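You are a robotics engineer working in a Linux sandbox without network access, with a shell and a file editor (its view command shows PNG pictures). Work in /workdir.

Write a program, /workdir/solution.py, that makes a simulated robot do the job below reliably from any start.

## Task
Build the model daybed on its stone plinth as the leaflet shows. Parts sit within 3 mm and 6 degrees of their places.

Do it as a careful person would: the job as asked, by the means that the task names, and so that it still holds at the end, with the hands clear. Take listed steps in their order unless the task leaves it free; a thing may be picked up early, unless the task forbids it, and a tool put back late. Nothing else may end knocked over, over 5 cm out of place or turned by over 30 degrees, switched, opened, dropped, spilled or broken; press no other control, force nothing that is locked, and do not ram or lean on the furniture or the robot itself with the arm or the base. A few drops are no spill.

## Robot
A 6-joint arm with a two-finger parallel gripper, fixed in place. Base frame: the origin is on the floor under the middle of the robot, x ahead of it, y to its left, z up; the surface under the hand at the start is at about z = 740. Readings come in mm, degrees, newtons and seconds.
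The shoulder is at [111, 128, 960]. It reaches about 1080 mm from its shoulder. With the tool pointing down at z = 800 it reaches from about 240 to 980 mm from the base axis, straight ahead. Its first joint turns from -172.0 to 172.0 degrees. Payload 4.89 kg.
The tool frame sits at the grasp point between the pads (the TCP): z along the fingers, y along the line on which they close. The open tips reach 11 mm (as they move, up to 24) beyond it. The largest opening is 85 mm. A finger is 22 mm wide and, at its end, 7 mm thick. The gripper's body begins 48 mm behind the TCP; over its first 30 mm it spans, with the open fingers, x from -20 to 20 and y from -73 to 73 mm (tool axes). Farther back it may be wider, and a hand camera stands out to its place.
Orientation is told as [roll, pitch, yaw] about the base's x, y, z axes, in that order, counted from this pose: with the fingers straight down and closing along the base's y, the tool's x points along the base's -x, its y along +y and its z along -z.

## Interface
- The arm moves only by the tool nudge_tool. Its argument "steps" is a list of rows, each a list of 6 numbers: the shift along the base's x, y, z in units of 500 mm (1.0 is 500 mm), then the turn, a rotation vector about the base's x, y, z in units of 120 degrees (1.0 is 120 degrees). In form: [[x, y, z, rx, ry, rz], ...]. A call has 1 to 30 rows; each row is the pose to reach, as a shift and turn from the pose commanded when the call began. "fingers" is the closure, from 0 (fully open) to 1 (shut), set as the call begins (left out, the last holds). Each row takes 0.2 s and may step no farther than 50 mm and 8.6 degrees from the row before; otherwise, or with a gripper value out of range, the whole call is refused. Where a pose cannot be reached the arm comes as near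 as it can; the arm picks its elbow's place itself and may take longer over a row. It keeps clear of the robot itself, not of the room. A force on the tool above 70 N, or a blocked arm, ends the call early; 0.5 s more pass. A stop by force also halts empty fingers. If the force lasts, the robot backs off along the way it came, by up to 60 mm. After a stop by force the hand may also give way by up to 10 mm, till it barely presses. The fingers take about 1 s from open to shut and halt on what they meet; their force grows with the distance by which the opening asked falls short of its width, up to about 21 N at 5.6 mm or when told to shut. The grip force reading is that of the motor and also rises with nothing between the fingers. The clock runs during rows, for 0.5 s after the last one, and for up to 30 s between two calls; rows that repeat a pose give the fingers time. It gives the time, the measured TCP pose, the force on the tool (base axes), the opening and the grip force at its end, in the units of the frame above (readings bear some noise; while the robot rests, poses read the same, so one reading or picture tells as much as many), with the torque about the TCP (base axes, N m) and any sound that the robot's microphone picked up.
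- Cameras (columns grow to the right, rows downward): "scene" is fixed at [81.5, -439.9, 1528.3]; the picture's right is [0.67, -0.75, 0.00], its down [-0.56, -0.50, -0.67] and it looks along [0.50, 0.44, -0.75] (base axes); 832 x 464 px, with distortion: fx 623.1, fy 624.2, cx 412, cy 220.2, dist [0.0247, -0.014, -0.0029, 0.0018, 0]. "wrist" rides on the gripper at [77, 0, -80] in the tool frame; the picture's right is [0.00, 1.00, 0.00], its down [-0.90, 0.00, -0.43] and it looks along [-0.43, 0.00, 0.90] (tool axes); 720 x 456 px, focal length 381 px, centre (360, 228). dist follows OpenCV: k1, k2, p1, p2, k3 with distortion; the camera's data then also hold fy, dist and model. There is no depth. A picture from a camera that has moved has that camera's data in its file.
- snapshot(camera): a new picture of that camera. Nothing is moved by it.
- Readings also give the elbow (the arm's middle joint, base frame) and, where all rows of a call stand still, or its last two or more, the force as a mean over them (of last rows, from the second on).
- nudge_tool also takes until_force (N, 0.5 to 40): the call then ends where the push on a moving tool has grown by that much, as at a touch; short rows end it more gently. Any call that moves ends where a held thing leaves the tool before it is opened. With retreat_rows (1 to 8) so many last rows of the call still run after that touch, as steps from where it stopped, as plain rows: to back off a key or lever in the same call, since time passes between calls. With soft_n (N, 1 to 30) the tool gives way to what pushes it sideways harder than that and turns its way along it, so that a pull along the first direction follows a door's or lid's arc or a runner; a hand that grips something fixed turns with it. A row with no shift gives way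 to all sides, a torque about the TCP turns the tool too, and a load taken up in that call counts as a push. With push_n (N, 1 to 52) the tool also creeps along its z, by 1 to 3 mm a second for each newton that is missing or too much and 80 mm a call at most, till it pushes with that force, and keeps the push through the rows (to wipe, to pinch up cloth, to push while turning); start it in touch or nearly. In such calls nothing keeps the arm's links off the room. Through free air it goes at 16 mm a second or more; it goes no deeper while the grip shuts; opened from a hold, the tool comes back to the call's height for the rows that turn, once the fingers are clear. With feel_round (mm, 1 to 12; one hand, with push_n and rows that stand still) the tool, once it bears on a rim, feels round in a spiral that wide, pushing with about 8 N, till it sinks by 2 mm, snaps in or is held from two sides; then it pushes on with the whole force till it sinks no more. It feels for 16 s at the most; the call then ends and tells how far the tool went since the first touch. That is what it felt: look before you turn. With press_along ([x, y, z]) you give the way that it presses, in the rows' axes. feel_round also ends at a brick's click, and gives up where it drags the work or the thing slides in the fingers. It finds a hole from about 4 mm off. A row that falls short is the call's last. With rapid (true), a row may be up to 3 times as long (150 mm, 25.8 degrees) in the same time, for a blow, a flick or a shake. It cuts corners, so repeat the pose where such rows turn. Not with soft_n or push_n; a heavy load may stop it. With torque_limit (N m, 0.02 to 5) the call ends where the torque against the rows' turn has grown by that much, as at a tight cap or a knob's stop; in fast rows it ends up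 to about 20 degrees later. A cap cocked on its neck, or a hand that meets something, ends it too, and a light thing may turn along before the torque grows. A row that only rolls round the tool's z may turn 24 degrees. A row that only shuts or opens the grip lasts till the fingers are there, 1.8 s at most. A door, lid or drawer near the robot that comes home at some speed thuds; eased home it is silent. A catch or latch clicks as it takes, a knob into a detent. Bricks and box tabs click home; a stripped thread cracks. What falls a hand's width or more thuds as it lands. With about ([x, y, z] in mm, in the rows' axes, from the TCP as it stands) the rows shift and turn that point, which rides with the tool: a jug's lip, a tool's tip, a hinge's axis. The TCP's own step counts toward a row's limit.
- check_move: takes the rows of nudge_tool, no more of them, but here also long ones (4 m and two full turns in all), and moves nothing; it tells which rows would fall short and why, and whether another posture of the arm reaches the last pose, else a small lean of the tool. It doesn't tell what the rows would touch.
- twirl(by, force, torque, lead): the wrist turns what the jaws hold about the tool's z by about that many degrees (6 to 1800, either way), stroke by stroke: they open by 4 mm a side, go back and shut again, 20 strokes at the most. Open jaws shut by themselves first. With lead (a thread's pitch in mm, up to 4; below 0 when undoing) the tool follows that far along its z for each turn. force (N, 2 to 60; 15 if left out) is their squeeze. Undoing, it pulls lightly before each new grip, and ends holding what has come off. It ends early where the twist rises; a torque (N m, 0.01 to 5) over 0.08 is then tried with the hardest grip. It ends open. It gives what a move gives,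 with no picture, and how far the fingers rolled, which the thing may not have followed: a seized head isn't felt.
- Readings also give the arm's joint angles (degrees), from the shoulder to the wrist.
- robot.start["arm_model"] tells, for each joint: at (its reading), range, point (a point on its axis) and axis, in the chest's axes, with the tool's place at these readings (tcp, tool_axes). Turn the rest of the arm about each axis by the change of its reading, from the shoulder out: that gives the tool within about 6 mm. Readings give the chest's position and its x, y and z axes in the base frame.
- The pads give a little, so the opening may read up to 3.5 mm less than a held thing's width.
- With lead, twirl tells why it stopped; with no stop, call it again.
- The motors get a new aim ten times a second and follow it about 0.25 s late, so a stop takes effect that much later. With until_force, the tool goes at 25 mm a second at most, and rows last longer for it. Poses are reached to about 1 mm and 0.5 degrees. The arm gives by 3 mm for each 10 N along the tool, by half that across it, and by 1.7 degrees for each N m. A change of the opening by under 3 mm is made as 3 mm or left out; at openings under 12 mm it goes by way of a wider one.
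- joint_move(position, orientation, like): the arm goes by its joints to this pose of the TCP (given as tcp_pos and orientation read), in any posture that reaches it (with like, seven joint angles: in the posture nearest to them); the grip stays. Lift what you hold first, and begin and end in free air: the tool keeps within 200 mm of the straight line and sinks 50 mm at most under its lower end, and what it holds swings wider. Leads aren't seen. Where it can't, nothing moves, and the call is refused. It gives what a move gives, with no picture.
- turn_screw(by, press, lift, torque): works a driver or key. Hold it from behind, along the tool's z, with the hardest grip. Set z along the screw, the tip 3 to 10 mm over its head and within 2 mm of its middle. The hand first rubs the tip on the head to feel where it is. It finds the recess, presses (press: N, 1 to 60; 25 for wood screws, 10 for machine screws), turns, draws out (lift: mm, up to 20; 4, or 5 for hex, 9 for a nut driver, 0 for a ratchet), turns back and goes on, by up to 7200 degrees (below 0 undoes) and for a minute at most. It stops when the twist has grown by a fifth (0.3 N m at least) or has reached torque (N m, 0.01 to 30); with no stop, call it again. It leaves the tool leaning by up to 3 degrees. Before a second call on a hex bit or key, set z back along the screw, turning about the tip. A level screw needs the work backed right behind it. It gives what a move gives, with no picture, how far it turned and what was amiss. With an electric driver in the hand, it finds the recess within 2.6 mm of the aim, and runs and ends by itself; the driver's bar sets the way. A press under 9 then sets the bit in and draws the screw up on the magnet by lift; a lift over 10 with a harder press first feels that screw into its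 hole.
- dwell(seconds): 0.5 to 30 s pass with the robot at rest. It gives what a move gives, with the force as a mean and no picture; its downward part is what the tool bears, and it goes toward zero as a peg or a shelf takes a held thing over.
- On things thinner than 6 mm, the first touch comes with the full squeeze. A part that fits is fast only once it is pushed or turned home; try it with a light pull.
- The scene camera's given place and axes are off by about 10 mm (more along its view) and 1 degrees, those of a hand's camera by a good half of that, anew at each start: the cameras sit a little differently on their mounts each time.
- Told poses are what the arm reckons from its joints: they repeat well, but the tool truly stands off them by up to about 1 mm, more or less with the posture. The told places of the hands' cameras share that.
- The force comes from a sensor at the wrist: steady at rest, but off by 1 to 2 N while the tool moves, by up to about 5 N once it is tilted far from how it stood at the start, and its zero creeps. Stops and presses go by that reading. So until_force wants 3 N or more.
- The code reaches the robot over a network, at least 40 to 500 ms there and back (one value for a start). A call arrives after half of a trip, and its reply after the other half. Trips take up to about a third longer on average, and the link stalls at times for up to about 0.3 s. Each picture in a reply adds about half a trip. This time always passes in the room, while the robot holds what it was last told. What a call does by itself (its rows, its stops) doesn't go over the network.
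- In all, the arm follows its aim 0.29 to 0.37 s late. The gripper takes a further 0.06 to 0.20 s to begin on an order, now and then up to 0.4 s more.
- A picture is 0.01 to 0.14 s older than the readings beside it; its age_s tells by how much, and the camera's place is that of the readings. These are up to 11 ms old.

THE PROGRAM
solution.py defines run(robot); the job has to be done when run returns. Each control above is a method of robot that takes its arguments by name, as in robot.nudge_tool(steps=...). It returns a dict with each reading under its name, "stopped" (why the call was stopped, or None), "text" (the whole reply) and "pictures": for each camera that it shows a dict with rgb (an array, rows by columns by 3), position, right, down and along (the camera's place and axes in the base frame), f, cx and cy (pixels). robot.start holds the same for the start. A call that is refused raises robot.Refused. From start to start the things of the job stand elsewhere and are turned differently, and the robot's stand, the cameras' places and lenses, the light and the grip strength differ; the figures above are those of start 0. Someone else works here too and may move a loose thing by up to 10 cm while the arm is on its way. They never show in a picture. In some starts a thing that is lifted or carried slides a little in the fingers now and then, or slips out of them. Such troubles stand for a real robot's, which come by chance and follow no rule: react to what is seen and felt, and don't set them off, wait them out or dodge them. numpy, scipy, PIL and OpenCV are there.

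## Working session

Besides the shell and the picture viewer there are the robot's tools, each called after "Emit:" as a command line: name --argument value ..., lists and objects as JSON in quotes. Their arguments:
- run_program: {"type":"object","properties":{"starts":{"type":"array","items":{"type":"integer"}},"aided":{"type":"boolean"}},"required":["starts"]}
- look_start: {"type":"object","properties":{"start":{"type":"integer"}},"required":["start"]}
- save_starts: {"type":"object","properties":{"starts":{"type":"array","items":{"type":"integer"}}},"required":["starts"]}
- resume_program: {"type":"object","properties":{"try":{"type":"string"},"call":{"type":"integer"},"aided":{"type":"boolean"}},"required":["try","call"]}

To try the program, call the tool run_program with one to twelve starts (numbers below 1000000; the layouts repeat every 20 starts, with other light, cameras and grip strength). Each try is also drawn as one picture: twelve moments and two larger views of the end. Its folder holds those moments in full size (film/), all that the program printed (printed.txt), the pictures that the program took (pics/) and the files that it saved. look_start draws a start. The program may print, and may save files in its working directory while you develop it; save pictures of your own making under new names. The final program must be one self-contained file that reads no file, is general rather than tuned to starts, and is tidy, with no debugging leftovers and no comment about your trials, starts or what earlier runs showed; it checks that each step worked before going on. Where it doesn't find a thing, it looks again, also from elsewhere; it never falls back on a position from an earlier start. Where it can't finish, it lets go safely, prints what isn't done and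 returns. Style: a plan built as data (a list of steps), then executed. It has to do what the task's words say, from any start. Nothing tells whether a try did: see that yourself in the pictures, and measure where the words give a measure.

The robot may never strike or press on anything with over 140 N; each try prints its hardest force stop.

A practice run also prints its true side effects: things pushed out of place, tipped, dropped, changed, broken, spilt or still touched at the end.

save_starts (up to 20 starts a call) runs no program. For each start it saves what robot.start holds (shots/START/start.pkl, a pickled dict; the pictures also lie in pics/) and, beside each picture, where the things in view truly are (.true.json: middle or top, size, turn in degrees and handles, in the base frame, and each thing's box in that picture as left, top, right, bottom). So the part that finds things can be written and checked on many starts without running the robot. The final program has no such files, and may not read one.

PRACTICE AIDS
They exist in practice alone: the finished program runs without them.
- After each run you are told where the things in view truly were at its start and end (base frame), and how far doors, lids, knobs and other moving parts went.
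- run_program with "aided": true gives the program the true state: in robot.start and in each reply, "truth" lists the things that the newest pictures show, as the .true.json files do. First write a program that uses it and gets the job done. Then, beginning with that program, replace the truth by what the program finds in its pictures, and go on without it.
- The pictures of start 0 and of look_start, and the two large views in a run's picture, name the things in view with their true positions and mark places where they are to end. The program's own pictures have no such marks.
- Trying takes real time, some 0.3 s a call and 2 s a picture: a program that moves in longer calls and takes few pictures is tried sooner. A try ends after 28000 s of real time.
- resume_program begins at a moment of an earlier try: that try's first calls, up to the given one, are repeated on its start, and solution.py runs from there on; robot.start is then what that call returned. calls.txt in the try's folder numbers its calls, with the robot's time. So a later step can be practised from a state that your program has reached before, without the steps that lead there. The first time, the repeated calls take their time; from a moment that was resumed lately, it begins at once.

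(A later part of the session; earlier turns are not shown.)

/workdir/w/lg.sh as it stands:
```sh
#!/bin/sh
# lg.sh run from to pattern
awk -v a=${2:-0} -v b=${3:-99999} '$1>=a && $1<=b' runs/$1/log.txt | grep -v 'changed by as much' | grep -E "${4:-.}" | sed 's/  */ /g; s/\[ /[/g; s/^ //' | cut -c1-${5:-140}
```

```bash
cd /workdir && w/lg.sh 039_start136 560 1050 'STEP|bolster|seated|inspect|took|in short|confirm' 135 | grep -v "^8[0-6]" | head -60; python3 w/rv.py 039_start136 183 184 186 206 -k 1
```

```text
572.8 #108 inspect [0.48 0.56 -0.63 -0.22 0.11 0.02] 0.48 0.60
572.8 #108 STEP bolster (-86 0 76) from [663. -114. 747.] cost 0.2 w16 tip[12, 0, 3] tilt 0/0 gaps 34/28 drop 0.0
579.5 #109 confirm [1.17 -0.8 0.03] 0.04 0.54
586.2 #109 took short 0.03 error [0.43 0.13 0.13] gap 16.00 force [0.56 0.25 0.92]
597.7 #113 in short -0.06 force [0.3 0.6 1.8] at [-0.44 -0.24 -0.14 -0.08 0.4 -0.11]
600.9 #114 inspect [-0.08 -0.08 -0.22 -0.15 0.57 -1.08] 0.44 0.53
600.9 #114 STEP bolster (86 0 76) from [329. 143. 747.] cost 1.2 w70 tip[0, 0, 3] tilt 10/10 gaps 85/82 drop 0.0
603.9 #115 confirm [-1.24 -1.19 -0.08] 1.42 0.53
609.7 #115 took short -0.03 error [0.86 0. 0.12] gap 69.90 force [0.39 0.69 1.29]
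620.7 #118 in short -0.49 force [0.2 0.9 1.1] at [0.23 -0.53 -0.48 0.2 -0.01 -0.22]
623.9 #119 inspect [0.08 -1.15 0.32 -0.45 0.02 -0.06] 0.35 0.61
623.9 #119 STEP low table (0 0 76) from [553. -190. 752.] cost 0.3 w46 tip[0, 0, 16] tilt 0/0 gaps 64/58 drop 0.0
629.4 #120 confirm [1.12 -0.76 -0.29] 0.95 0.81
635.2 #120 took short -0.28 error [0.18 -0.18 -0.18] gap 46.00 force [0.46 0.6 1.12]
646.0 #123 in short -1.51 force [1.1 0.6 1. ] at [0.46 0.04 -1.51 -0.13 0.01 0.1 ]
649.0 #124 inspect [0.49 -0.44 -1.87 -0.1 0.57 -0.25] 0.44 0.64
649.0 #124 STEP cushion (-50 0 76) from [719. 13. 747.] cost 0.1 w36 tip[0, 0, 3] tilt 0/0 gaps 54/48 drop 0.0
652.7 #125 confirm [-0.98 -0.53 -0.03] 1.35 0.69
659.4 #125 took short -0.13 error [-0.39 0.25 -0.03] gap 35.60 force [0.8 0.85 1. ]
673.3 #129 in short -0.35 force [0.8 0.8 1.4] at [-0.08 0.21 -0.34 -0.2 0.01 0.3 ]
676.5 #130 inspect [0.34 -0.41 0.71 -0.17 0.02 0.04] 0.28 0.45
689.2 #134 seated 0.43 [1.37 -0.36 -1.18 0. -0. -0.61]
689.2 #134 check bolster [575.56 249.57 823.36] [0.03 -0.13 -0.39 0. -0. -0.75] 0.63
689.2 #134 seated 0.61 [0.03 -0.13 -0.39 0. -0. -0.75]
689.2 #134 check bolster [567.79 77.75 823.38] [0.14 -1.48 -0.48 -0. 0. -0.09] 0.67
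689.2 #134 seated 0.41 [0.14 -1.48 -0.48 -0. 0. -0.09]
689.2 #134 seated 0.39 [-0.22 -1.6 -0.92 0. -0. 1.21]
689.2 #134 STEP cushion (50 0 76) from [683. -163. 747.] cost 0.1 w36 tip[0, 0, 3] tilt 0/0 gaps 54/48 drop 0.0
701.1 #135 confirm [2.16 -0.26 0.11] 1.81 0.58
706.3 #135 took short -0.07 error [0.47 0.17 -0.17] gap 35.60 force [0.42 0.66 1.21]
721.6 #138 in short -0.46 force [1.2 0.7 2.1] at [-0.08 0.29 -0.46 -0.1 -0.2 -0.08]
725.0 #139 inspect [0.1 -0.27 0.58 0.13 -0.33 -1.04] 0.56 0.60
725.0 #139 STEP backrest (0 47 58) from [805. 181. 764.] cost 0.4 w8 tip[45, 0, 29] tilt 0/0 gaps 26/20 drop 0.0
732.9 #140 confirm [-0.85 0.11 -0.02] 0.35 0.76
738.6 #140 took short 0.84 error [0.44 -0.63 0.84] gap 8.10 force [0.78 0.21 1.71]
754.1 #147 in short 10.12 force [0.9 0.8 1.9] at [0.44 0.15 10.28 -0.21 -0.25 -0.13]
761.5 #149 in short 1.58 force [-1.1 -1.4 7.1] at [0.3 -0.73 0.16 -0.09 0.14 -0.05]
773.6 #150 inspect [4.02 -0.62 -0.02 -0.04 0.09 0. ] 0.40 0.52
786.7 #154 seated 0.60 [0.6 0.52 -1.12 0. 0. -0.13]
786.7 #154 seated 0.50 [0.19 -0.15 -0.96 -0. -0. -0.06]
786.7 #154 check bolster [576.46 250.06 823.15] [-0.09 -0.39 0.56 0. 0. -0.74] 0.68
786.7 #154 seated 0.66 [-0.09 -0.39 0.56 0. 0. -0.74]
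786.7 #154 check bolster [568.33 78.25 823.18] [0.21 -1.34 0.3 -0. 0. -0.08] 0.72
786.7 #154 seated 0.39 [0.21 -1.34 0.3 -0. 0. -0.08]
786.7 #154 seated 0.56 [-0.16 0.75 -0.89 -0. -0. -0.37]
786.7 #154 seated 0.36 [-0.31 -1.91 -0.15 0. -0. 2.02]
786.7 #154 STEP armrest (-106 -5 58) from [553. -113. 760.] cost 2.5 w8 tip[0, 0, 30] tilt 0/0 gaps 26/20 drop 5.5
794.3 #155 confirm [-0.52 1.16 -0.02] 0.07 0.88
799.1 #155 took short 0.04 error [0.15 0.22 0.04] gap 8.10 force [0.71 0.38 2.03]
895.4 #182 check bolster [568.02 76.57 823.79] [0.43 -2.01 2.4 -0. -0. 0.03] 0.44
895.4 #182 seated 0.22 [0.64 -3.35 2.7 -0. -0. -0.05]
909.9 #186 seated 0.48 [0.67 0.2 -1.04 0.95 -1.13 -0.03]
909.9 #186 check bolster [576.04 249.61 823.42] [0.15 0.02 0.08 0. 0. -0.9 ] 0.64
909.9 #186 seated 0.62 [0.15 0.02 0.08 0. 0. -0.9 ]
909.9 #186 seated 0.36 [0.11 1.28 -1.15 -0. -0. -0.27]
909.9 #186 seated 0.44 [-0.06 -1.55 -0.98 -0. -0. 0.61]
909.9 #186 STEP armrest (-106 -5 58) from [556. -113. 760.] cost 2.5 w8 tip[0, 0, 30] tilt 0/0 gaps 26/20 drop 5.5
917.8 #187 confirm [-0.35 0.22 -0.05] 0.07 0.93
922.9 #187 took short 0.07 error [0.09 -0.03 0.07] gap 8.10 force [0.6 0.42 1.15]
937.7 #192 in short -0.45 force [0.5 0.5 0.9] at [-0.21 0.34 -0.45 0.09 -0.25 0.01]
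```

View /workdir/w/a.png

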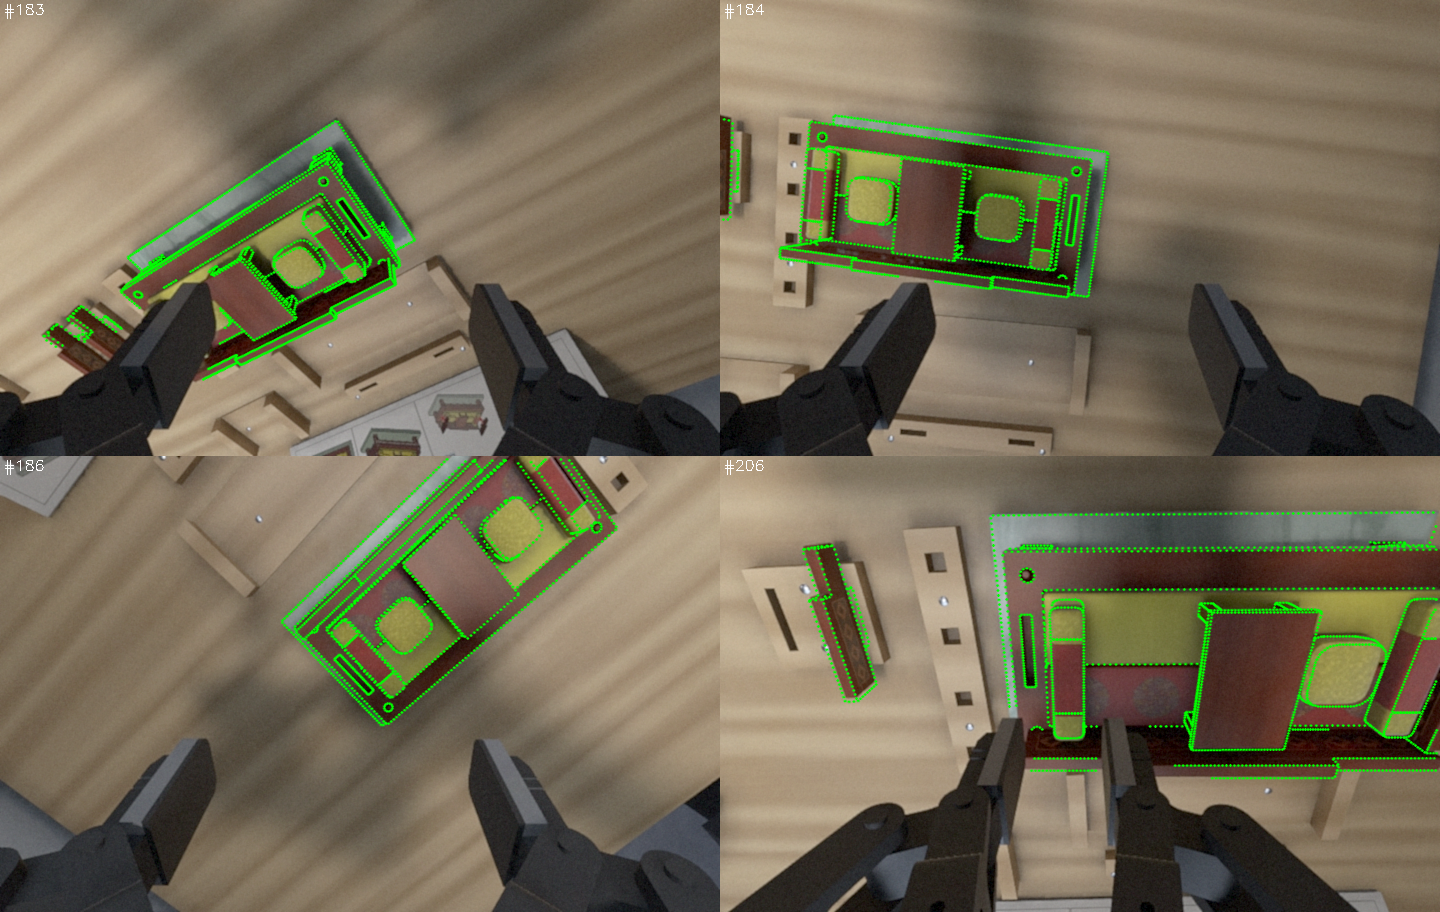

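```bash
cd /workdir && ls && wc -l src/*.py && cat final.sh build.sh
```

```text
build.sh
final.sh
pics
runs
shots
solution.py
src
start0
w
    94 src/a_head.py
   139 src/b_solid.py
   206 src/c_parts.py
   322 src/d_vision.py
   151 src/e_arm.py
   410 src/f_find.py
   144 src/g_room.py
   241 src/h_grip.py
    58 src/i_plan.py
   241 src/j_eyes.py
   313 src/k_hands.py
   165 src/l_job.py
  2484 total
#!/bin/sh
cd /workdir; cat src/*.py | grep -v '#DBG' > solution.py
python3 - <<'P'
import re,ast
s=open('/workdir/solution.py').read()
s=re.sub(r'\n{4,}','\n\n\n',s).rstrip()+'\n'
ast.parse(s); open('/workdir/solution.py','w').write(s)
P
#!/bin/sh
# build.sh [extra files appended]
cd /workdir; cat src/*.py "$@" > solution.py; python3 -c "import ast;ast.parse(open('solution.py').read())"
```

```bash
cd /workdir && cat src/k_hands.py
```

```text
class Hands:
    """Takes things, puts them in and pushes them, checking each act."""

    def __init__(self, eyes):
        self.eyes, self.arm, self.room = eyes, eyes.arm, eyes.room
        self.move, self.source, self.clearness = None, None, 0.0
        self.hold, self.seen = None, None

    def rise(self, height, opening=None, way=Z):
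        arm = self.arm
        start = shifted(arm.aim, min(height, 14) * way)
        return arm.follow(straight(arm.aim, start, 7) + straight(start, shifted(arm.aim, height * way), 30), opening)

    def trim(self, wanted):
        """Takes out what the joints' friction left of a move, arriving from above."""
        arm = self.arm
        aim = stepped(arm.aim, step_between(arm.pose, wanted))
        arm.follow(straight(arm.aim, shifted(aim, 3 * Z)) + [aim, aim])

    def lower(self, target, free, force=5.0):
        """Goes down to a pose, feeling its way for the last bit. Returns how far short it ends."""
        arm, way = self.arm, way_out(target)
        above = shifted(target, min(free, (arm.pose - target)[:3, 3] @ way) * way)
        if apart(arm.pose, above)[0] > 1 and not arm.line(above, 25, rest=1):
            raise Moved('the hand was stopped on its way down', target[:3, 3])
        if np.linalg.norm(np.cross((above - arm.pose)[:3, 3], way)) > 0.9:
            self.trim(above)
        return self.press(target, force)

    def press(self, target, force):
        """Goes on down as far as a pose, or till it bears. Returns how far short that is, with the arm's give."""
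        arm, way = self.arm, way_out(target)
        before = arm.force
        arm.line(shifted(arm.aim, (target - arm.pose)[:3, 3] @ way * way), 3.0, until_force=force)
        return (arm.pose - target)[:3, 3] @ way + GIVE * max((arm.force - before) @ way - 1.5, 0)

    def confirm(self, thing):
        """Checks from above that a thing is where it was believed to be, and refines its pose."""
        room, kind, views = self.room, thing.kind, [self.arm.look()]
        others = near_by(*thing.placed, room.solids(thing))
        starts = [thing.pose] if kind.rail else kind.flips(thing.pose)
        T, score = refit(alone(kind.solid), starts, views, SLIDING, others)
        distance, angle = apart(T, thing.pose)
        log('    confirm', step_between(thing.pose, T)[:3], angle, score)  #DBG
        if score < room.least_likeness(thing):
            raise Moved(f'the {kind.name} is not where it was', thing.middle)
        thing.pose = T
        if distance > 3 or angle > 5:
            raise Trouble(f'the {kind.name} lies a little differently')

    def take(self, move):
        """Takes a thing. A grip that fails counts as a worse one from then on."""
        arm, thing, grip = self.arm, move.thing, move.grip
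        way = way_out(thing.pose @ grip.tool)
        self.eyes.travel(shifted(thing.pose @ grip.tool, HOVER * way), move.take_gap)
        self.confirm(thing)
        grip.cost += 1
        target = thing.pose @ grip.tool
        tips = (carry(target, hand_skin(move.take_gap)) @ way).min()
        short = self.lower(target, (carry(thing.pose, thing.kind.solid.corners) @ way).max() - tips + 5)
        if short > 3:
            self.rise(HOVER, way=way)
            raise Moved(f'the fingers met something over the {thing.kind.name}', thing.middle)
        if arm.reply['stopped']:
            arm.line(shifted(arm.aim, 1.5 * way))
        arm.follow([arm.aim] * 2, 0)
        error = step_between(np.eye(4), inverse(arm.pose) @ target)
        log('    took', 'short', short, 'error', error[:3], 'gap', arm.gap, 'force', arm.force)  #DBG
        self.move, self.source, thing.built = move, arm.pose, None
        self.hold = self.seen = stepped(np.eye(4), error * (1, 0, 1, 0, 1, 0)) @ inverse(grip.tool)
        self.check_hold()
        grip.cost -= 1
        self.rise(HOVER)
        self.check_hold()
        self.clearness = 0.6
        self.clearness = self.sight_held(arm.look(), 0.0)

    def check_hold(self):
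        arm, move = self.arm, self.move
        if not move.grip.holds(arm.gap):
            thing, self.move = move.thing, None
            thing.pose = arm.pose @ self.hold
            point = thing.middle
            log('  !lost', thing.kind.name, point, 'goal', move.goal[:3, 3], 'gap', arm.gap)  #DBG
            if np.linalg.norm((thing.pose - move.goal)[:2, 3]) < 15:
                thing.pose = move.goal
            else:
                self.room.things.remove(thing)
            if apart(arm.pose, self.source)[0] < 5:
                arm.follow([arm.aim] * 2, move.take_gap)
            self.rise(HOVER, move.take_gap, way_out(arm.pose))
            raise Moved(f'the {thing.kind.name} is not in the fingers', point)

    def sight_held(self, view, doubt=0.06):
        """Measures how the held thing sits between the pads.

        It may sink and tip there at any time. As the background can mislead, a change has to fit the
        better the greater it is, and any other shift is only believed if it fits better by the `doubt`.
        Of a rail held by its faces, the pose `seen` goes into the `hold` only as far as it is clearly tipped.
        """
        thing, grip, kind = self.move.thing, self.move.grip, self.move.thing.kind
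        thing.pose = view.tool @ self.hold
        if kind.soft or grip.edgy:
            return 0.0
        view, closing, doubt = view.crowded(), view.tool[:3, 1], doubt + kind.doubt
        level = unit(np.cross(closing, -Z))
        tips = pose(carry(view.tool, tip_reach(grip.width) * Z), np.array([level, closing, np.cross(level, closing)]).T)
        group = [(kind.solid, inverse(tips) @ view.tool @ self.seen)]
        others = near_by(BODY, view.tool, self.room.solids(thing), 60)
        axes = np.kron(np.eye(2), tips[:3, :3])
        sinking, shifting = (axes @ stiffness(*spread) @ axes.T for spread in (
            ((0.03, 0.03, 2), (0.02, 3, 0.02)), ((1.5, 0.5, 1.5), (0.4, 3, 0.4))))
        before = likeness(group, tips, [view], others)
        T, score = refit(group, [tips], [view], sinking, others)
        if score < self.clearness - 0.15:
            starts = [tips @ pose(sunk * Z, turn(Y, tipped)) for sunk in (0, 3, 7) for tipped in (0, -6, 6, -15, 15)]
            T, score = refit(group, starts, [view], sinking, others)
        starts = [T @ pose(by * X) for by in ((0, -4, 4, -8, 8) if kind.solid.radius > 50 else (0,))]
        other, other_score = refit(group, starts, [view], shifting, others)
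        if other_score > score + doubt:
            T, score = other, other_score
        log('    held', step_between(np.eye(4), inverse(tips) @ T) * (1, 1, 1, 57, 57, 57), before, score, other_score)  #DBG
        if score > max(before + doubt / 4 + 0.015 * max(sum(apart(tips, T)) - 2, 0), LIKELY):
            self.seen = inverse(view.tool) @ T @ group[0][1]
        if not kind.rail or grip.width > 10:
            self.hold = self.seen
        elif apart(self.hold, self.seen)[1] > 3:
            pivot = pose(tip_reach(grip.width) * Z)
            self.hold = pivot @ pose(R=(self.seen @ inverse(self.hold))[:3, :3]) @ inverse(pivot) @ self.hold
        thing.pose = view.tool @ self.hold
        return max(score, before)

    def carry_to(self, goal):
        """Brings the held thing to a pose."""
        try:
            self.eyes.travel(goal @ inverse(self.hold), load=(self.move.thing, self.hold))
        finally:
            self.check_hold()

    def let_go(self, opening, height=HOVER):
        arm, thing = self.arm, self.move.thing
        thing.pose, self.move = arm.pose @ self.hold, None
        arm.follow([arm.aim] * 2, opening)
        self.rise(height, way=way_out(arm.pose))

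    def set_down(self, goal, opening):
        """Stands the held thing on what is under this pose."""
        way = way_out(goal @ inverse(self.hold))
        self.carry_to(shifted(goal, HOVER * way))
        self.sight_held(self.arm.look())
        self.lower(shifted(goal @ inverse(self.hold), -2 * way), 20, force=4.0)
        log('    set down', (self.arm.pose @ self.hold - goal)[:3, 3], self.arm.force)  #DBG
        self.let_go(opening)

    def lay_down(self):
        """Lowers the held thing on to whatever is straight under it, and lets go."""
        if self.move:
            self.press(shifted(self.arm.pose, (TABLE - self.arm.pose[2, 3]) * Z), 4.0)
            self.let_go(self.move.take_gap)

    def line_up(self, seat, height, tolerance):
        """Brings the held thing to a height over its seat, by what the camera shows of both."""
        arm, thing = self.arm, self.move.thing
        corners = thing.kind.solid.corners
        for _ in range(4):
            view = arm.look()
            thing.pose = view.tool @ self.hold
            if not thing.kind.rail:
                self.sight_held(view)
            if not self.eyes.sight_model([view], thing):
                raise Moved('the plinth is not where it was', None)
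            wanted = shifted(self.room.plinth @ seat, height * Z)
            miss = (carry(wanted, corners) - carry(arm.pose @ self.hold, corners))[corners[:, 2] < 18]
            log('    miss', np.abs(miss).max(0))  #DBG
            if np.linalg.norm(miss[:, :2], axis=1).max() < tolerance:
                break
            if apart(wanted @ inverse(self.hold), self.move.goal @ self.move.grip.tool)[1] > 20:
                raise Trouble(f'the {thing.kind.name} has turned too far in the fingers')
            self.trim(wanted @ inverse(self.hold))
            self.check_hold()

    def approach(self, step, seat):
        """Brings the held thing over its seat. A rail is first looked at beside the model, against the table."""
        room, thing, seat = self.room, self.move.thing, shifted(seat, step.detour * Y)
        goal = room.plinth @ seat
        clear = -room.close_up(goal[:3, 3], thing).headroom([goal], thing.kind.solid.skin(3.0), 6)[0]
        high = max(clear + 14, step.depth + 14, 24)
        if thing.kind.rail:
            self.carry_to(shifted(goal, high * Z + 35 * np.sign(seat[:3, 3] @ seat[:3, 1]) * goal[:3, 1]))
            self.sight_held(self.arm.look())
        self.carry_to(shifted(goal, high * Z))
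        self.line_up(seat, high, 2.0)

    def try_seat(self, step, seat, beyond, nudge):
        """One go at lowering the held thing to a pose, or a little beyond it. Returns how far short it ends."""
        arm, room = self.arm, self.room
        low = max(step.depth + 4 + 3 * step.kind.rail - (seat[2, 3] - step.place[2]), 4)
        above = room.plinth @ shifted(seat, (0, step.detour, low)) @ inverse(self.hold)
        arm.line(above, 4.0, rest=1, until_force=6)
        self.check_hold()
        if arm.pose[2, 3] > above[2, 3] + 2:
            log('    in: blocked', arm.pose[2, 3] - above[2, 3])  #DBG
            return low + arm.pose[2, 3] - above[2, 3]
        self.line_up(seat, low, 0.6 if step.depth else 1.0)
        if nudge.any():
            arm.line(shifted(arm.aim, nudge))
        target = shifted(room.plinth @ seat @ inverse(self.hold), -beyond * Z)
        short = self.press(target, 9.0 if step.firm else 4.0) - beyond
        log('    in', 'short', short, 'force', arm.force, 'at', step_between(room.plinth @ seat, arm.pose @ self.hold) * (1, 1, 1, 57, 57, 57))  #DBG
        self.check_hold()
        return short

    def enter(self, step, seat, beyond):
        """Lowers the held thing to a pose in the plinth's frame, feeling for the way in if it must."""
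        for attempt in range(6 if step.depth else 2):
            short = self.try_seat(step, seat, beyond, (attempt > 1) * heading(90 * attempt))
            if short < step.slack:
                return short
            self.rise(max(step.depth + 8 - self.move.drop - short, 8))
            if not step.kind.rail:
                self.sight_held(self.arm.look())
            elif attempt % 2:
                self.approach(step, shifted(seat, -self.move.drop * Z))
        raise Moved(f'the {step.name} does not go in', self.move.goal[:3, 3])

    def slide(self, way):
        """Moves the held thing along till it meets something."""
        self.arm.line(shifted(self.arm.aim, way), 0.8, until_force=3.5)
        log('    slid', (inverse(self.room.plinth) @ self.arm.pose @ self.hold)[:3, 3], self.arm.force, bool(self.arm.reply['stopped']))  #DBG
        self.check_hold()

    def tuck_in(self, step, seat):
        """Dips the held pad's far end into the frame and up against it, so that the other end clears the rim."""
        arm, half = self.arm, step.kind.solid.high[0]
        held_at = inverse(self.hold)[0, 3]
        lead = -np.copysign(1, held_at)
        end = pose(lead * half * X)
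        tipped = end @ pose(R=turn(Y, lead * np.degrees(4.8 / (half + abs(held_at))))) @ inverse(end)
        self.enter(step, shifted(seat @ pose((-2.5 * lead, 0, 1)) @ tipped, -step.aside * Y), 0.0)
        self.slide(4.5 * lead * (self.room.plinth @ seat)[:3, 0])
        if step.aside:
            arm.line(arm.aim @ self.hold @ inverse(tipped) @ inverse(self.hold), 2.0, rest=1, until_force=5)
            self.slide(1.6 * step.aside * self.room.plinth[:3, 1])

    def put_in(self, step):
        """Lowers the held thing into its seat and lets go."""
        room, move = self.room, self.move
        thing, seat = move.thing, inverse(room.plinth) @ move.goal
        self.approach(step, seat)
        spot = np.zeros(3) if step.kind.rail else carry(inverse(self.hold), tip_reach(12) * Z)
        if step.tucked:
            self.tuck_in(step, seat)
            unsure = False
        else:
            short = self.enter(step, shifted(seat, move.drop * Z), 0.0 if move.drop else 3.0)
            unsure = step.depth and (short > 1.5 or step.kind.rail)
        self.let_go(move.leave_gap, 25 if unsure else HOVER)
        thing.pose, thing.built = room.plinth @ seat, step
        if unsure:
            self.press_home(thing, carry(thing.pose, spot))
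        if step.tucked:
            self.bed_down(thing)

    def feel(self, thing, spot):
        """Presses on a part with the shut finger tips, and stays. Returns how much too high it stands there."""
        tool = shifted(self.arm.aim, spot - carry(self.arm.aim, tip_reach(12) * Z))
        top = around(spot, 6, 1.0).relief([thing.placed]).max()
        tool = shifted(tool, (top - carry(tool, hand_skin(0))[:, 2].min()) * Z)
        self.arm.line(shifted(tool, 20 * Z), rest=5, opening=0)
        short = self.lower(shifted(tool, -3 * Z), 12, force=7.0) - 3
        log('    pressed', short, self.arm.force)  #DBG
        return short

    def press_home(self, thing, spot):
        high = self.feel(thing, spot)
        self.rise(HOVER)
        if high > 3:
            raise Moved(f'the {thing.kind.name} stands proud', thing.middle, thing)

    def bed_down(self, thing):
        """Feels both ends of a pad. One that rides on a rim is rubbed inward and to both sides, till it drops in."""
        arm, (lengthwise, across) = self.arm, thing.pose[:3, :2].T
        for outward in (-lengthwise, lengthwise):
            spot = thing.middle + (thing.kind.solid.high[0] - 14) * outward
            tools = np.array([upright(spot + HOVER * Z, bearing(outward) + turned) for turned in (0, 90, -90)])
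            self.eyes.travel(tools[arm.kin.reaches(tools, self.room.chart()).argmax()], 0)
            for size in (3, 4, 5):
                if self.feel(thing, spot) < 2.4:
                    self.rise(HOVER)
                    break
                pressed = shifted(arm.aim, -2 * Z)
                for inward, aside in ((0, 0), (1, 0), (1, -1), (1, 1)):
                    arm.line(shifted(pressed, size * (aside * across - inward * outward)), 1.0, rest=1)
                    log('    rub', (arm.pose - pressed)[:3, 3], arm.force)  #DBG
                self.rise(20)
            else:
                self.press_home(thing, spot)

    def shove(self, thing, start, way, drags):
        arm = self.arm
        self.eyes.travel(shifted(start, HOVER * Z), 70)
        if self.lower(shifted(start, -2 * drags * Z), 22, force=4.0) < 2.5 + 2 * drags:
            if drags:
                arm.line(shifted(arm.aim, -2 * Z))
            log('    shoving', (arm.pose - start)[:3, 3], arm.force)  #DBG
            arm.line(shifted(arm.aim, way + 3 * (not drags) * unit(way)), 5.0, until_force=10)
            log('    shoved', (arm.pose - start)[:3, 3], arm.force)  #DBG
            arm.line(shifted(arm.aim, 4 * (Z if drags else -unit(way))))
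            thing.pose = shifted(thing.pose, way)
        self.rise(HOVER)
        self.eyes.look_again(thing.middle)
```

```bash
cd /workdir && cat src/l_job.py
```

```text
class Builder:
    """Works through the plan, and deals with what goes wrong."""

    def __init__(self, robot):
        self.arm = Arm(robot)
        self.eyes = Eyes(self.arm)
        self.hands, self.room, self.cleared = Hands(self.eyes), self.eyes.room, set()

    def persist(self, act, *arguments):
        """Repeats an act till it says that it is done."""
        trouble = None
        for _ in range(TRIES):
            try:
                if trouble:
                    self.recover(trouble)
                trouble = None
                if act(*arguments) is not False:
                    return
            except (Trouble, self.arm.robot.Refused, ValueError, LookupError) as caught:
                print('Trying again:', caught)
                if not isinstance(caught, Trouble): log('  !CRASH', __import__('traceback').format_exc())  #DBG
                trouble = caught
        raise Trouble(trouble or 'a part cannot be brought into a good position')

    def recover(self, trouble):
        held = self.hands.move
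        self.put_back()
        if held:
            self.eyes.look_again(held.thing.middle)
        if isinstance(trouble, Moved):
            if trouble.point is None:
                self.eyes.find_model()
            else:
                self.eyes.look_again(trouble.point, trouble.suspect)

    def put_back(self):
        hands = self.hands
        if hands.move:
            hands.rise(30)
            hands.set_down(hands.source @ hands.hold, hands.move.take_gap)

    def mount(self, step):
        """One go at a step. False if it only made ready for the next go."""
        room, kin = self.room, self.arm.kin
        if not room.open_steps([step]):
            return True
        self.eyes.hunt(step.kind)
        goals, move = step.kind.twins(room.seat_of(step)), None
        inside = [thing for thing in room.loose() if near_by(step.kind.solid, goals[0], [thing.placed], 1)]
        for thing in inside:
            if thing.kind is step.kind and (room.in_place(step, thing.pose) or room.engaged(step, thing.pose)):
                thing.pose, thing.built = step.kind.nearest(goals[0], thing.pose), step
                if step.tucked:
                    self.hands.bed_down(thing)
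                return True
        if len(inside) > sum(thing.kind is step.kind for thing in inside[:1]) and self.park(self.parkings(inside)):
            return False
        things = room.loose(step.kind)
        things = [thing for thing in things if thing in inside] or list(filter(room.on_plinth, things)) or things
        if not things:
            raise Trouble(f'no {step.name} is to be seen')
        if not step.depth and room.in_place(step, things[0].pose, 6):
            goals = [shifted(goal, (goal - things[0].pose)[:3, 3] * (0.5, 0.5, 0)) for goal in goals]
        for thing in things:
            move = plan_move(kin, room, thing, goals, step.drops, limit=move.cost if move else np.inf) or move
        log('STEP', step.name, step.place, move and describe(move))  #DBG
        if (move is None or move.cost > 1.5 + 0.4 * move.drop) and self.shove_clear(step, things, goals, move):
            return False
        if move is None:
            if not self.park(self.remedies(step, things, goals)):
                raise Moved(f'there is no way to take the {step.name}', things[0].middle)
            return False
        self.hands.take(move)
        self.hands.put_in(step)
        self.inspect(move.thing)
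        return bool(move.thing.built)

    def shove_clear(self, step, things, goals, move):
        """Pushes a part into the clear, if it can then be taken much better."""
        room, kin = self.room, self.arm.kin
        for thing in [move.thing] if move else things:
            shove = plan_shove(kin, room, thing)
            if shove and plan_move(kin, room, Thing(thing.kind, shifted(thing.pose, shove[1])), goals, step.drops,
                                   [thing], move.cost - 1 if move else np.inf):
                log('  shove')  #DBG
                self.hands.shove(thing, *shove)
                return True
        return False

    def parkings(self, things):
        """Moves that put one of some things aside, the better first."""
        for planner in (plan_parking, plan_rescue):
            moves = [planner(self.arm.kin, self.room, thing) for thing in things]
            yield from sorted(filter(None, moves), key=lambda move: move.cost)

    def remedies(self, step, things, goals):
        """Moves that might help a step on: one of its own parts laid better, or another put out of the way."""
        room, kin, later = self.room, self.arm.kin, PLAN[PLAN.index(step) + 1:]
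        places = [thing.placed for thing in things] + [(step.kind.solid, goals[0])]
        others = [other for other in room.things if other not in things and other.built in (None, *later)
                  and near_by(*other.placed, places, 70)]
        ideal = [Thing(step.kind, T) for T in room.free_places(things[0], np.eye(3), 2)[::5]]
        if any(plan_move(kin, room, thing, goals, step.drops, things) for thing in ideal):
            yield from self.parkings(things)
        yield from self.parkings([other for other in others
                                  if any(plan_move(kin, room, thing, goals, step.drops, [other]) for thing in things)])
        yield from self.parkings([other for other in others if any(
            plan_parking(kin, room, thing, [other]) and not plan_parking(kin, room, thing) for thing in things)])
        for other in sorted(others, key=lambda other: -later.index(other.built) if other.built else -len(later)):
            if (step, other) not in self.cleared:
                self.cleared.add((step, other))
                yield from self.parkings([other])

    def park(self, moves):
        """Does the first of some moves that put a thing aside. False if there is none."""
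        move = next(moves, None)
        if move:
            log('  park', move.thing.kind.name, describe(move))  #DBG
            self.hands.take(move)
            self.hands.set_down(shifted(move.goal, move.drop * Z), move.leave_gap)
            self.eyes.look_again(move.thing.middle)
        return bool(move)

    def inspect(self, thing):
        """Checks that a part that was let go lies in its place; in doubt it is looked at from all sides."""
        room, group, views = self.room, alone(thing.kind.solid), [self.arm.look()]
        self.eyes.sight_model(views)
        others = near_by(*thing.placed, room.solids(thing))
        T, score = refit(group, [thing.pose], views, SEATED, others)
        log('    inspect', step_between(thing.pose, T) * (1, 1, 1, 57, 57, 57), likeness(group, thing.pose, views, others), score)  #DBG
        if score < (FAINT if thing.kind.rail else LIKELY) or not room.in_place(thing.built, T):
            self.eyes.look_again(thing.middle, thing)
        elif score > SURE:
            thing.pose = T

    def advance(self):
        """Does the first step that is open; with none left, looks the model over. True if all is well."""
        steps = self.room.open_steps(PLAN)
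        if steps:
            self.persist(self.mount, steps[0])
            return False
        self.persist(self.eyes.look_again, self.room.plinth[:3, 3])
        return not self.room.open_steps(PLAN)

    def build(self):
        try:
            for act in (self.eyes.find_plinth, self.eyes.find_bench, self.eyes.survey):
                self.persist(act)
            if not any(self.advance() for _ in range(len(PLAN) + TRIES)):
                raise Trouble('parts keep leaving their places')
        except Trouble as trouble:
            self.give_up(trouble)
        self.hands.rise(HOVER)

    def give_up(self, trouble):
        """Lets go safely and tells what is left to do."""
        try:
            self.put_back()
        except (Trouble, self.arm.robot.Refused):
            self.hands.lay_down()
        print(f'Giving up: {trouble}. Not put in:', ', '.join(step.name for step in self.room.open_steps(PLAN)))


def run(robot):
    Builder(robot).build()
```

```bash
cd /workdir && cat src/j_eyes.py src/i_plan.py
```

```text
# ---------------------------------------------------------------- doing the job

TRIES = 16
UNSEEN = Solid([box((-300, 1300), (-1200, 900), (TABLE, TABLE + 70), colour=PLAIN)]), np.eye(4)


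class Moved(Trouble):
    """Something near a point, perhaps a built part that is now suspect, is not where it was believed to be."""

    def __init__(self, text, point, suspect=None):
        super().__init__(text)
        self.point, self.suspect = point, suspect


class Eyes:
    """Takes the hand to where it can see, and keeps the room up to date."""

    def __init__(self, arm):
        self.arm, self.room, self.surveys = arm, Room(None), 0
        self.directions, self.hunches, self.doubted = itertools.cycle(CLOSE_LOOKS), [], []
        self.room.clutter = [UNSEEN]

    def travel(self, goal, opening=None, load=None):
        """Goes over to a pose. The load is a held thing and its pose in the tool frame."""
        if not self.try_travel(goal, opening, load):
            raise Trouble('there is no clear way')

    def try_travel(self, goal, opening, load=None):
        """Where there is no direct way, the hand first draws back into the open and sets its fingers there."""
        ahead = bearing((goal if self.room.plinth is None else self.room.plinth)[:3, 3])
        hub = upright(520 * heading(ahead) + (TABLE + 280) * Z, ahead)
        if self.take_route(goal, hub, opening, load):
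            return True
        log('  !withdraw', self.arm.aim[:3, 3], goal[:3, 3])  #DBG
        self.take_route(hub, hub, None, load, anyhow=True)
        self.arm.follow([self.arm.aim] * 5, opening)
        return self.take_route(goal, hub, opening, load)

    def take_route(self, goal, hub, opening, load, anyhow=False):
        arm, room = self.arm, self.room
        body = [hand_skin(round(gap), 6.0) for gap in (arm.gap, arm.gap if opening is None else opening)]
        if load:
            body.append(carry(load[1], load[0].kind.solid.skin(6.0)))
        chart, body = room.chart(*(load or ())[:1]), np.vstack(body).astype(np.float32)
        path = route(arm, chart, goal, body, hub, anyhow)
        if path is None:
            return False
        if not arm.follow(path + [goal], opening):
            log('  !travel', step_between(goal, arm.pose), arm.force, arm.reply['text'][:300])  #DBG
            raise Trouble('the arm was stopped on its way')
        arm.aim = arm.pose
        return True

    def look_at(self, point, distance, azimuth, elevation):
        """A view of a point, from about that direction; None if the hand can't get there."""
        arm, chart = self.arm, self.room.chart()
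        outward = bearing(point)
        for farther, lower, swing in itertools.product((0, 50, 110), (0, 8, 16, 26), (0, 0.5, 1)):
            T = aimed(point, distance + farther, azimuth + swing * wrapped(outward - azimuth), elevation - lower)
            if (arm.kin.reaches(T[None], chart)[0] and chart.headroom([T], hand_skin(85, 6.0), 16)[0] > 16
                    and self.try_travel(T, 85)):
                return arm.look()
        return None

    def look_round(self, point, distance, directions):
        views = [self.look_at(point, distance, bearing(point) + turned, elevation) for turned, elevation in directions]
        return [view for view in views if view]

    def spot_plinth_from(self, lookouts):
        """The plinth's rough pose, from the first of some lookouts that shows it whole."""
        for point in lookouts:
            for distance in (450, 380, 420):
                view = self.look_at(point, distance, bearing(point), 82)
                plinth, whole = spot_plinth(view) if view else (None, False)
                if plinth is None:
                    break
                point = plinth[:3, 3]
                if whole and distance != 450:
                    return plinth, view
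        raise Trouble('the plinth is not to be seen')

    def find_plinth(self):
        """Finds the plinth where the scene camera is aimed, and calibrates the hand camera on it."""
        scene = self.arm.robot.start['pictures']['scene']
        aim = scene['position'] + scene['along'] * (TABLE - scene['position'][2]) / scene['along'][2]
        aim = aim - 80 * heading(bearing(aim))
        plinth, view = self.spot_plinth_from([turn(Z, swing) @ aim for swing in (0, -20, 10, -40)])
        top = plinth[:3, 3] + 16 * Z
        views = [view] + [self.look_at(top, distance, bearing(top) + turned, elevation)
                          for turned, elevation, distance in CALIBRATION]
        views = [view for view in views if view]
        self.arm.camera.seat = np.eye(4)
        plinth, misfit = calibrate(self.arm.camera, views, plinth, (20, 14, 10, 8, 4, 3, 2, 2))
        log('plinth', plinth[:3, 3], bearing(plinth[:3, 0]), 'misfit', misfit, 'seat', self.arm.camera.seat[:3, 3])  #DBG
        if misfit > 0.6:
            raise Trouble('the pictures of the plinth disagree')
        self.room.plinth = by_veins(pose(plinth[:3, 3], turn(Z, bearing(plinth[:3, 0]))), views)

    def find_bench(self):
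        """Finds the bench's holders by the rails that stand in them."""
        room, views = self.room, []
        centre = room.plinth[:3, 3]
        for swings, ahead in (((-40, 0, 30), 230), ((-75, -20, 15), 160)):
            for swing in swings:
                azimuth = bearing(centre) + swing
                views.append(self.look_at(centre + ahead * heading(azimuth), 400, azimuth, 64))
            views = [view for view in views if view]
            room.bench = locate_bench(views, centre)
            if room.bench is not None:
                break
        else:
            raise Trouble('the holders are not to be seen')
        room.holders = [(solid, room.bench) for solid in HOLDERS]
        room.clutter = [UNSEEN, (WALLS, room.bench), (OTHER_KIT, room.bench), (LEAFLET, room.bench @ pose((0, 40, 0)))]

    def survey(self):
        """Looks over the whole bench for the loose parts, each time from other angles."""
        room = self.room
        turned, lower = ((0, 0), (35, 12), (-35, 12))[self.surveys % 3]
        self.surveys += 1
        azimuth = bearing(room.bench[:3, 1]) + turned
        views = [self.look_at(carry(room.bench, np.array([x, y, 0])), 380, azimuth, elevation - lower)
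                 for x, y, elevation in SURVEY]
        views = [view for view in views if view]
        group = [(solid, np.eye(4)) for solid in HOLDERS]
        room.bench = fit(group, room.bench, views, SLIDING, FINE)
        room.holders = [(solid, room.bench) for solid in HOLDERS]
        leaflets = find_leaflets(views, room.bench) or [c for c in room.clutter if c[0] is LEAFLET]
        room.clutter = [(WALLS, room.bench), (OTHER_KIT, room.bench), *leaflets]
        corners = carry(room.bench, BENCH)
        self.take_stock(views, Grid(corners.min(0), corners.max(0), 3.0))

    def look_again(self, point, suspect=None):
        """Looks closely round a point where things may not be as believed."""
        room = self.room
        point = np.array([*point[:2], min(around(point, 20, 4.0).relief(room.solids()).mean() + 10, TABLE + 80)])
        views = self.look_round(point, 300, next(self.directions))
        if np.linalg.norm(point - room.plinth[:3, 3]) < 170:
            self.sight_model(views)
        self.take_stock(views, around(point, 210, 3.0), suspect)

    def hunt(self, kind):
        """Looks farther afield while a part of a kind is missing. In the end a faint trace on the model will do."""
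        room, self.hunches = self.room, []
        if room.missing(kind):
            self.look_again(room.plinth[:3, 3])
        if room.missing(kind):
            self.survey()
        hunches = [hunch for hunch in self.hunches if hunch[0].kind is kind]
        if room.missing(kind) and hunches:
            room.things.append(max(hunches, key=rating)[0])

    def check(self, thing, views, tolerance):
        """Corrects by some views what is believed of a thing. It takes good grounds to count a built one as loose.

        A loose one that fits but poorly is put in doubt, to be searched for anew.
        """
        room, kind = self.room, thing.kind
        solids = near_by(*thing.placed, room.solids(thing))
        T, score = pin_down(kind, kind.flips(thing.pose), views, solids, thorough=not thing.built)
        log('  check', kind.name, thing.middle, step_between(thing.pose, T) * (1, 1, 1, 57, 57, 57), score)  #DBG
        if thing.built:
            seat = kind.nearest(room.seat_of(thing.built), thing.pose)
            seated = likeness(alone(kind.solid), seat, best_views(kind.solid, seat, views), solids)
            log('    seated', seated, step_between(seat, T) * (1, 1, 1, 57, 57, 57))  #DBG
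            if room.in_place(thing.built, T, tolerance) and score > FAINT:
                thing.pose = T if score > SURE else thing.pose
                return
            if seated > max(score - 0.12, FAINT) or (score > FAINT and room.engaged(thing.built, T)):
                return
            thing.built = None
        thing.pose = room.settled(kind, T)
        if score < room.least_likeness(thing):
            room.things.remove(thing)
        elif score < clear_likeness(kind) and not room.on_plinth(thing):
            room.things.remove(thing)
            self.doubted.append((thing, score))

    def take_stock(self, views, grid, suspect=None):
        """Checks the movable things in a patch against views, the built ones last, and looks for missing ones."""
        room = self.room
        points = grid.points(*np.indices(grid.shape))
        built = [thing for thing in room.things if thing.built and (thing is suspect or not thing.built.depth)]
        for things in (room.loose(), built):
            count, self.doubted = len(room.things), []
            for thing in things:
                inside = ((thing.middle > points[0, 0]) & (thing.middle < points[-1, -1]))[:2].all()
                if inside and len(best_views(*thing.placed, views)) >= 3:
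                    self.check(thing, views, 2.0 if thing is suspect else 2.8)
            if things is not built or len(room.things) < count:
                self.find_missing(views, grid)
        log('  missing', [kind.name for kind in KINDS.values() if room.missing(kind)])  #DBG

    def find_missing(self, views, grid):
        """Searches a patch of the table by colour, and then the model by edges."""
        room = self.room
        hull = Hull(views, [thing.placed for thing in room.things] + [(OTHER_KIT, room.bench)])
        allowed = grid.relief(room.clutter) < TABLE + 5
        for kind in filter(room.missing, KINDS.values()):
            rivals = [(thing.pose, score) for thing, score in self.doubted if thing.kind is kind]
            for T, score in search(kind, room.missing(kind), hull, grid, allowed, room.solids(), rivals):
                room.things.append(Thing(kind, room.settled(kind, T)))
                hull.explain(kind.solid, T)
                log('  found', kind.name, room.things[-1].middle, round(bearing(T[:3, 0])), 'tilt', round(slope(T[:3, 2])), score)  #DBG
        views = best_views(PLINTH, room.plinth, views, 4)
        for kind in filter(room.missing, KINDS.values()) if len(views) > 2 else ():
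            known = [(PLINTH, room.plinth)] + [thing.placed for thing in room.things if room.on_plinth(thing)]
            T, score = comb(kind, views, known, room.plinth)
            log('  combed', kind.name, carry(T, kind.solid.middle), round(bearing(T[:3, 0])), 'tilt', round(slope(T[:3, 2])), score)  #DBG
            if score > TRACED:
                room.things.append(Thing(kind, T))
            elif score > HINTED:
                self.hunches.append((Thing(kind, T), score))

    def sight_model(self, views, held=None, reaches=()):
        """Brings the plinth, with all that is built on it, to where the views show it."""
        room = self.room
        firm = [thing for thing in room.things if thing.built and thing.built.firm]
        group = alone(PLINTH) + [(thing.kind.solid, inverse(room.plinth) @ thing.pose) for thing in firm]
        others = near_by(PLINTH, room.plinth, [t.placed for t in room.things if t not in firm and t is not held], 70)
        others += [held.placed] if held else []
        T, score = refit(group, [fit(group, room.plinth, views, SLIDING, reaches, others)], views, SLIDING, others)
        log('    model', step_between(room.plinth, T)[:3], apart(room.plinth, T)[1], score)  #DBG
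        if score < 0.3:
            return False
        room.move_model(T)
        return True

    def find_model(self):
        """Finds the plinth anew, after it was moved."""
        room = self.room
        centre = room.plinth[:3, 3]
        views = self.look_round(centre, 380, ((-40, 80), (40, 80)))
        if not self.sight_model(views):
            plinth, _ = self.spot_plinth_from([centre, turn(Z, -15) @ centre])
            room.move_model(min((plinth, plinth @ pose(R=turn(Z, 180))), key=lambda T: apart(T, room.plinth)[1]))
            views = self.look_round(plinth[:3, 3], 300, ((-40, 80), (40, 80)))
            if not self.sight_model(views, reaches=(20, 14, 10)):
                raise Trouble('the plinth is not to be seen')


# ---------------------------------------------------------------- the plan

@dataclass(eq=False)
class Step:
    """One part to put in. Its place is in the plinth's frame, with y toward the daybed's back.

    It slides in over its last `depth` mm. Where the fingers can't follow it all the way, it is let
    go from one of the heights in `drops` and then pressed home. A `firm` part has no play. It counts
    as in if it comes to bear less than `slack` above its place. To pass a tall neighbour, it comes
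    down by a `detour` along y. A pad is `tucked` in end first, and may then be slid `aside` along y
    till it meets the frame.
    """
    name: str
    place: tuple
    yaw: float = 0.0
    depth: float = 0.0
    drops: tuple = (0.0,)
    firm: bool = False
    slack: float = 4.5
    detour: float = 0.0
    tucked: bool = False
    aside: float = 0.0

    @property
    def kind(self):
        return KINDS[self.name]

    @property
    def seat(self):
        return pose(self.place, turn(Z, self.yaw))


# The aprons are set outward on their pins, so that they clear one another's shoulders.
PLAN = [
    *(Step('leg', (x, y, 6), depth=10, firm=True) for x, y in PINS),
    *(Step('short apron', (x, 0, 34), yaw=90, depth=21, firm=True) for x in both(PIN_X + 0.4)),
    *(Step('long apron', (0, y, 34), depth=17, firm=True, slack=2.5) for y in both(PIN_Y + 0.6)),
    Step('seat frame', (0, 0, 56), depth=11, firm=True, slack=2.5),
    Step('yellow pad', (0, -19.3, 64), depth=4, slack=1.5, tucked=True, aside=-2.0),
    Step('red pad', (0, 18.6, 64), depth=12, drops=(5.8,), slack=1.5, tucked=True),
    *(Step('bolster', (x, 0, 76), yaw=90, slack=9) for x in both(86)),
    Step('low table', (0, 0, 76), yaw=90, slack=9),
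    *(Step('cushion', (x, 0, 76), slack=9) for x in both(50)),
    Step('backrest', (0, 47, 58), depth=10, firm=True, slack=6),
    *(Step('armrest', (x, -5, 58), yaw=90, depth=10, drops=(0, 5.5), firm=True, slack=3, detour=-4)
      for x in both(106)),
]

# Looks at the plinth that calibrate the camera: turn from its bearing, elevation, distance.
CALIBRATION = [(-100, 65, 270), (-60, 85, 250), (0, 50, 290), (20, 88, 240), (90, 60, 270), (120, 85, 250)]
# Sets of close looks at a point, used in turn: turn from its bearing, elevation.
CLOSE_LOOKS = [((-70, 76), (0, 86), (70, 76), (0, 58)), ((-100, 70), (-35, 60), (35, 86), (95, 66)),
               ((-60, 62), (-20, 86), (40, 60), (110, 76))]
# Places on the bench to look at in a survey, with the elevation to look from.
SURVEY = ([(x, -370, 85) for x in range(-330, 331, 165)] + [(x, -220, 85) for x in range(330, -331, -165)]
          + [(-330, 60, 75)] + [(x, -70, 85) for x in range(-330, 331, 165)] + [(330, 60, 75)])
```

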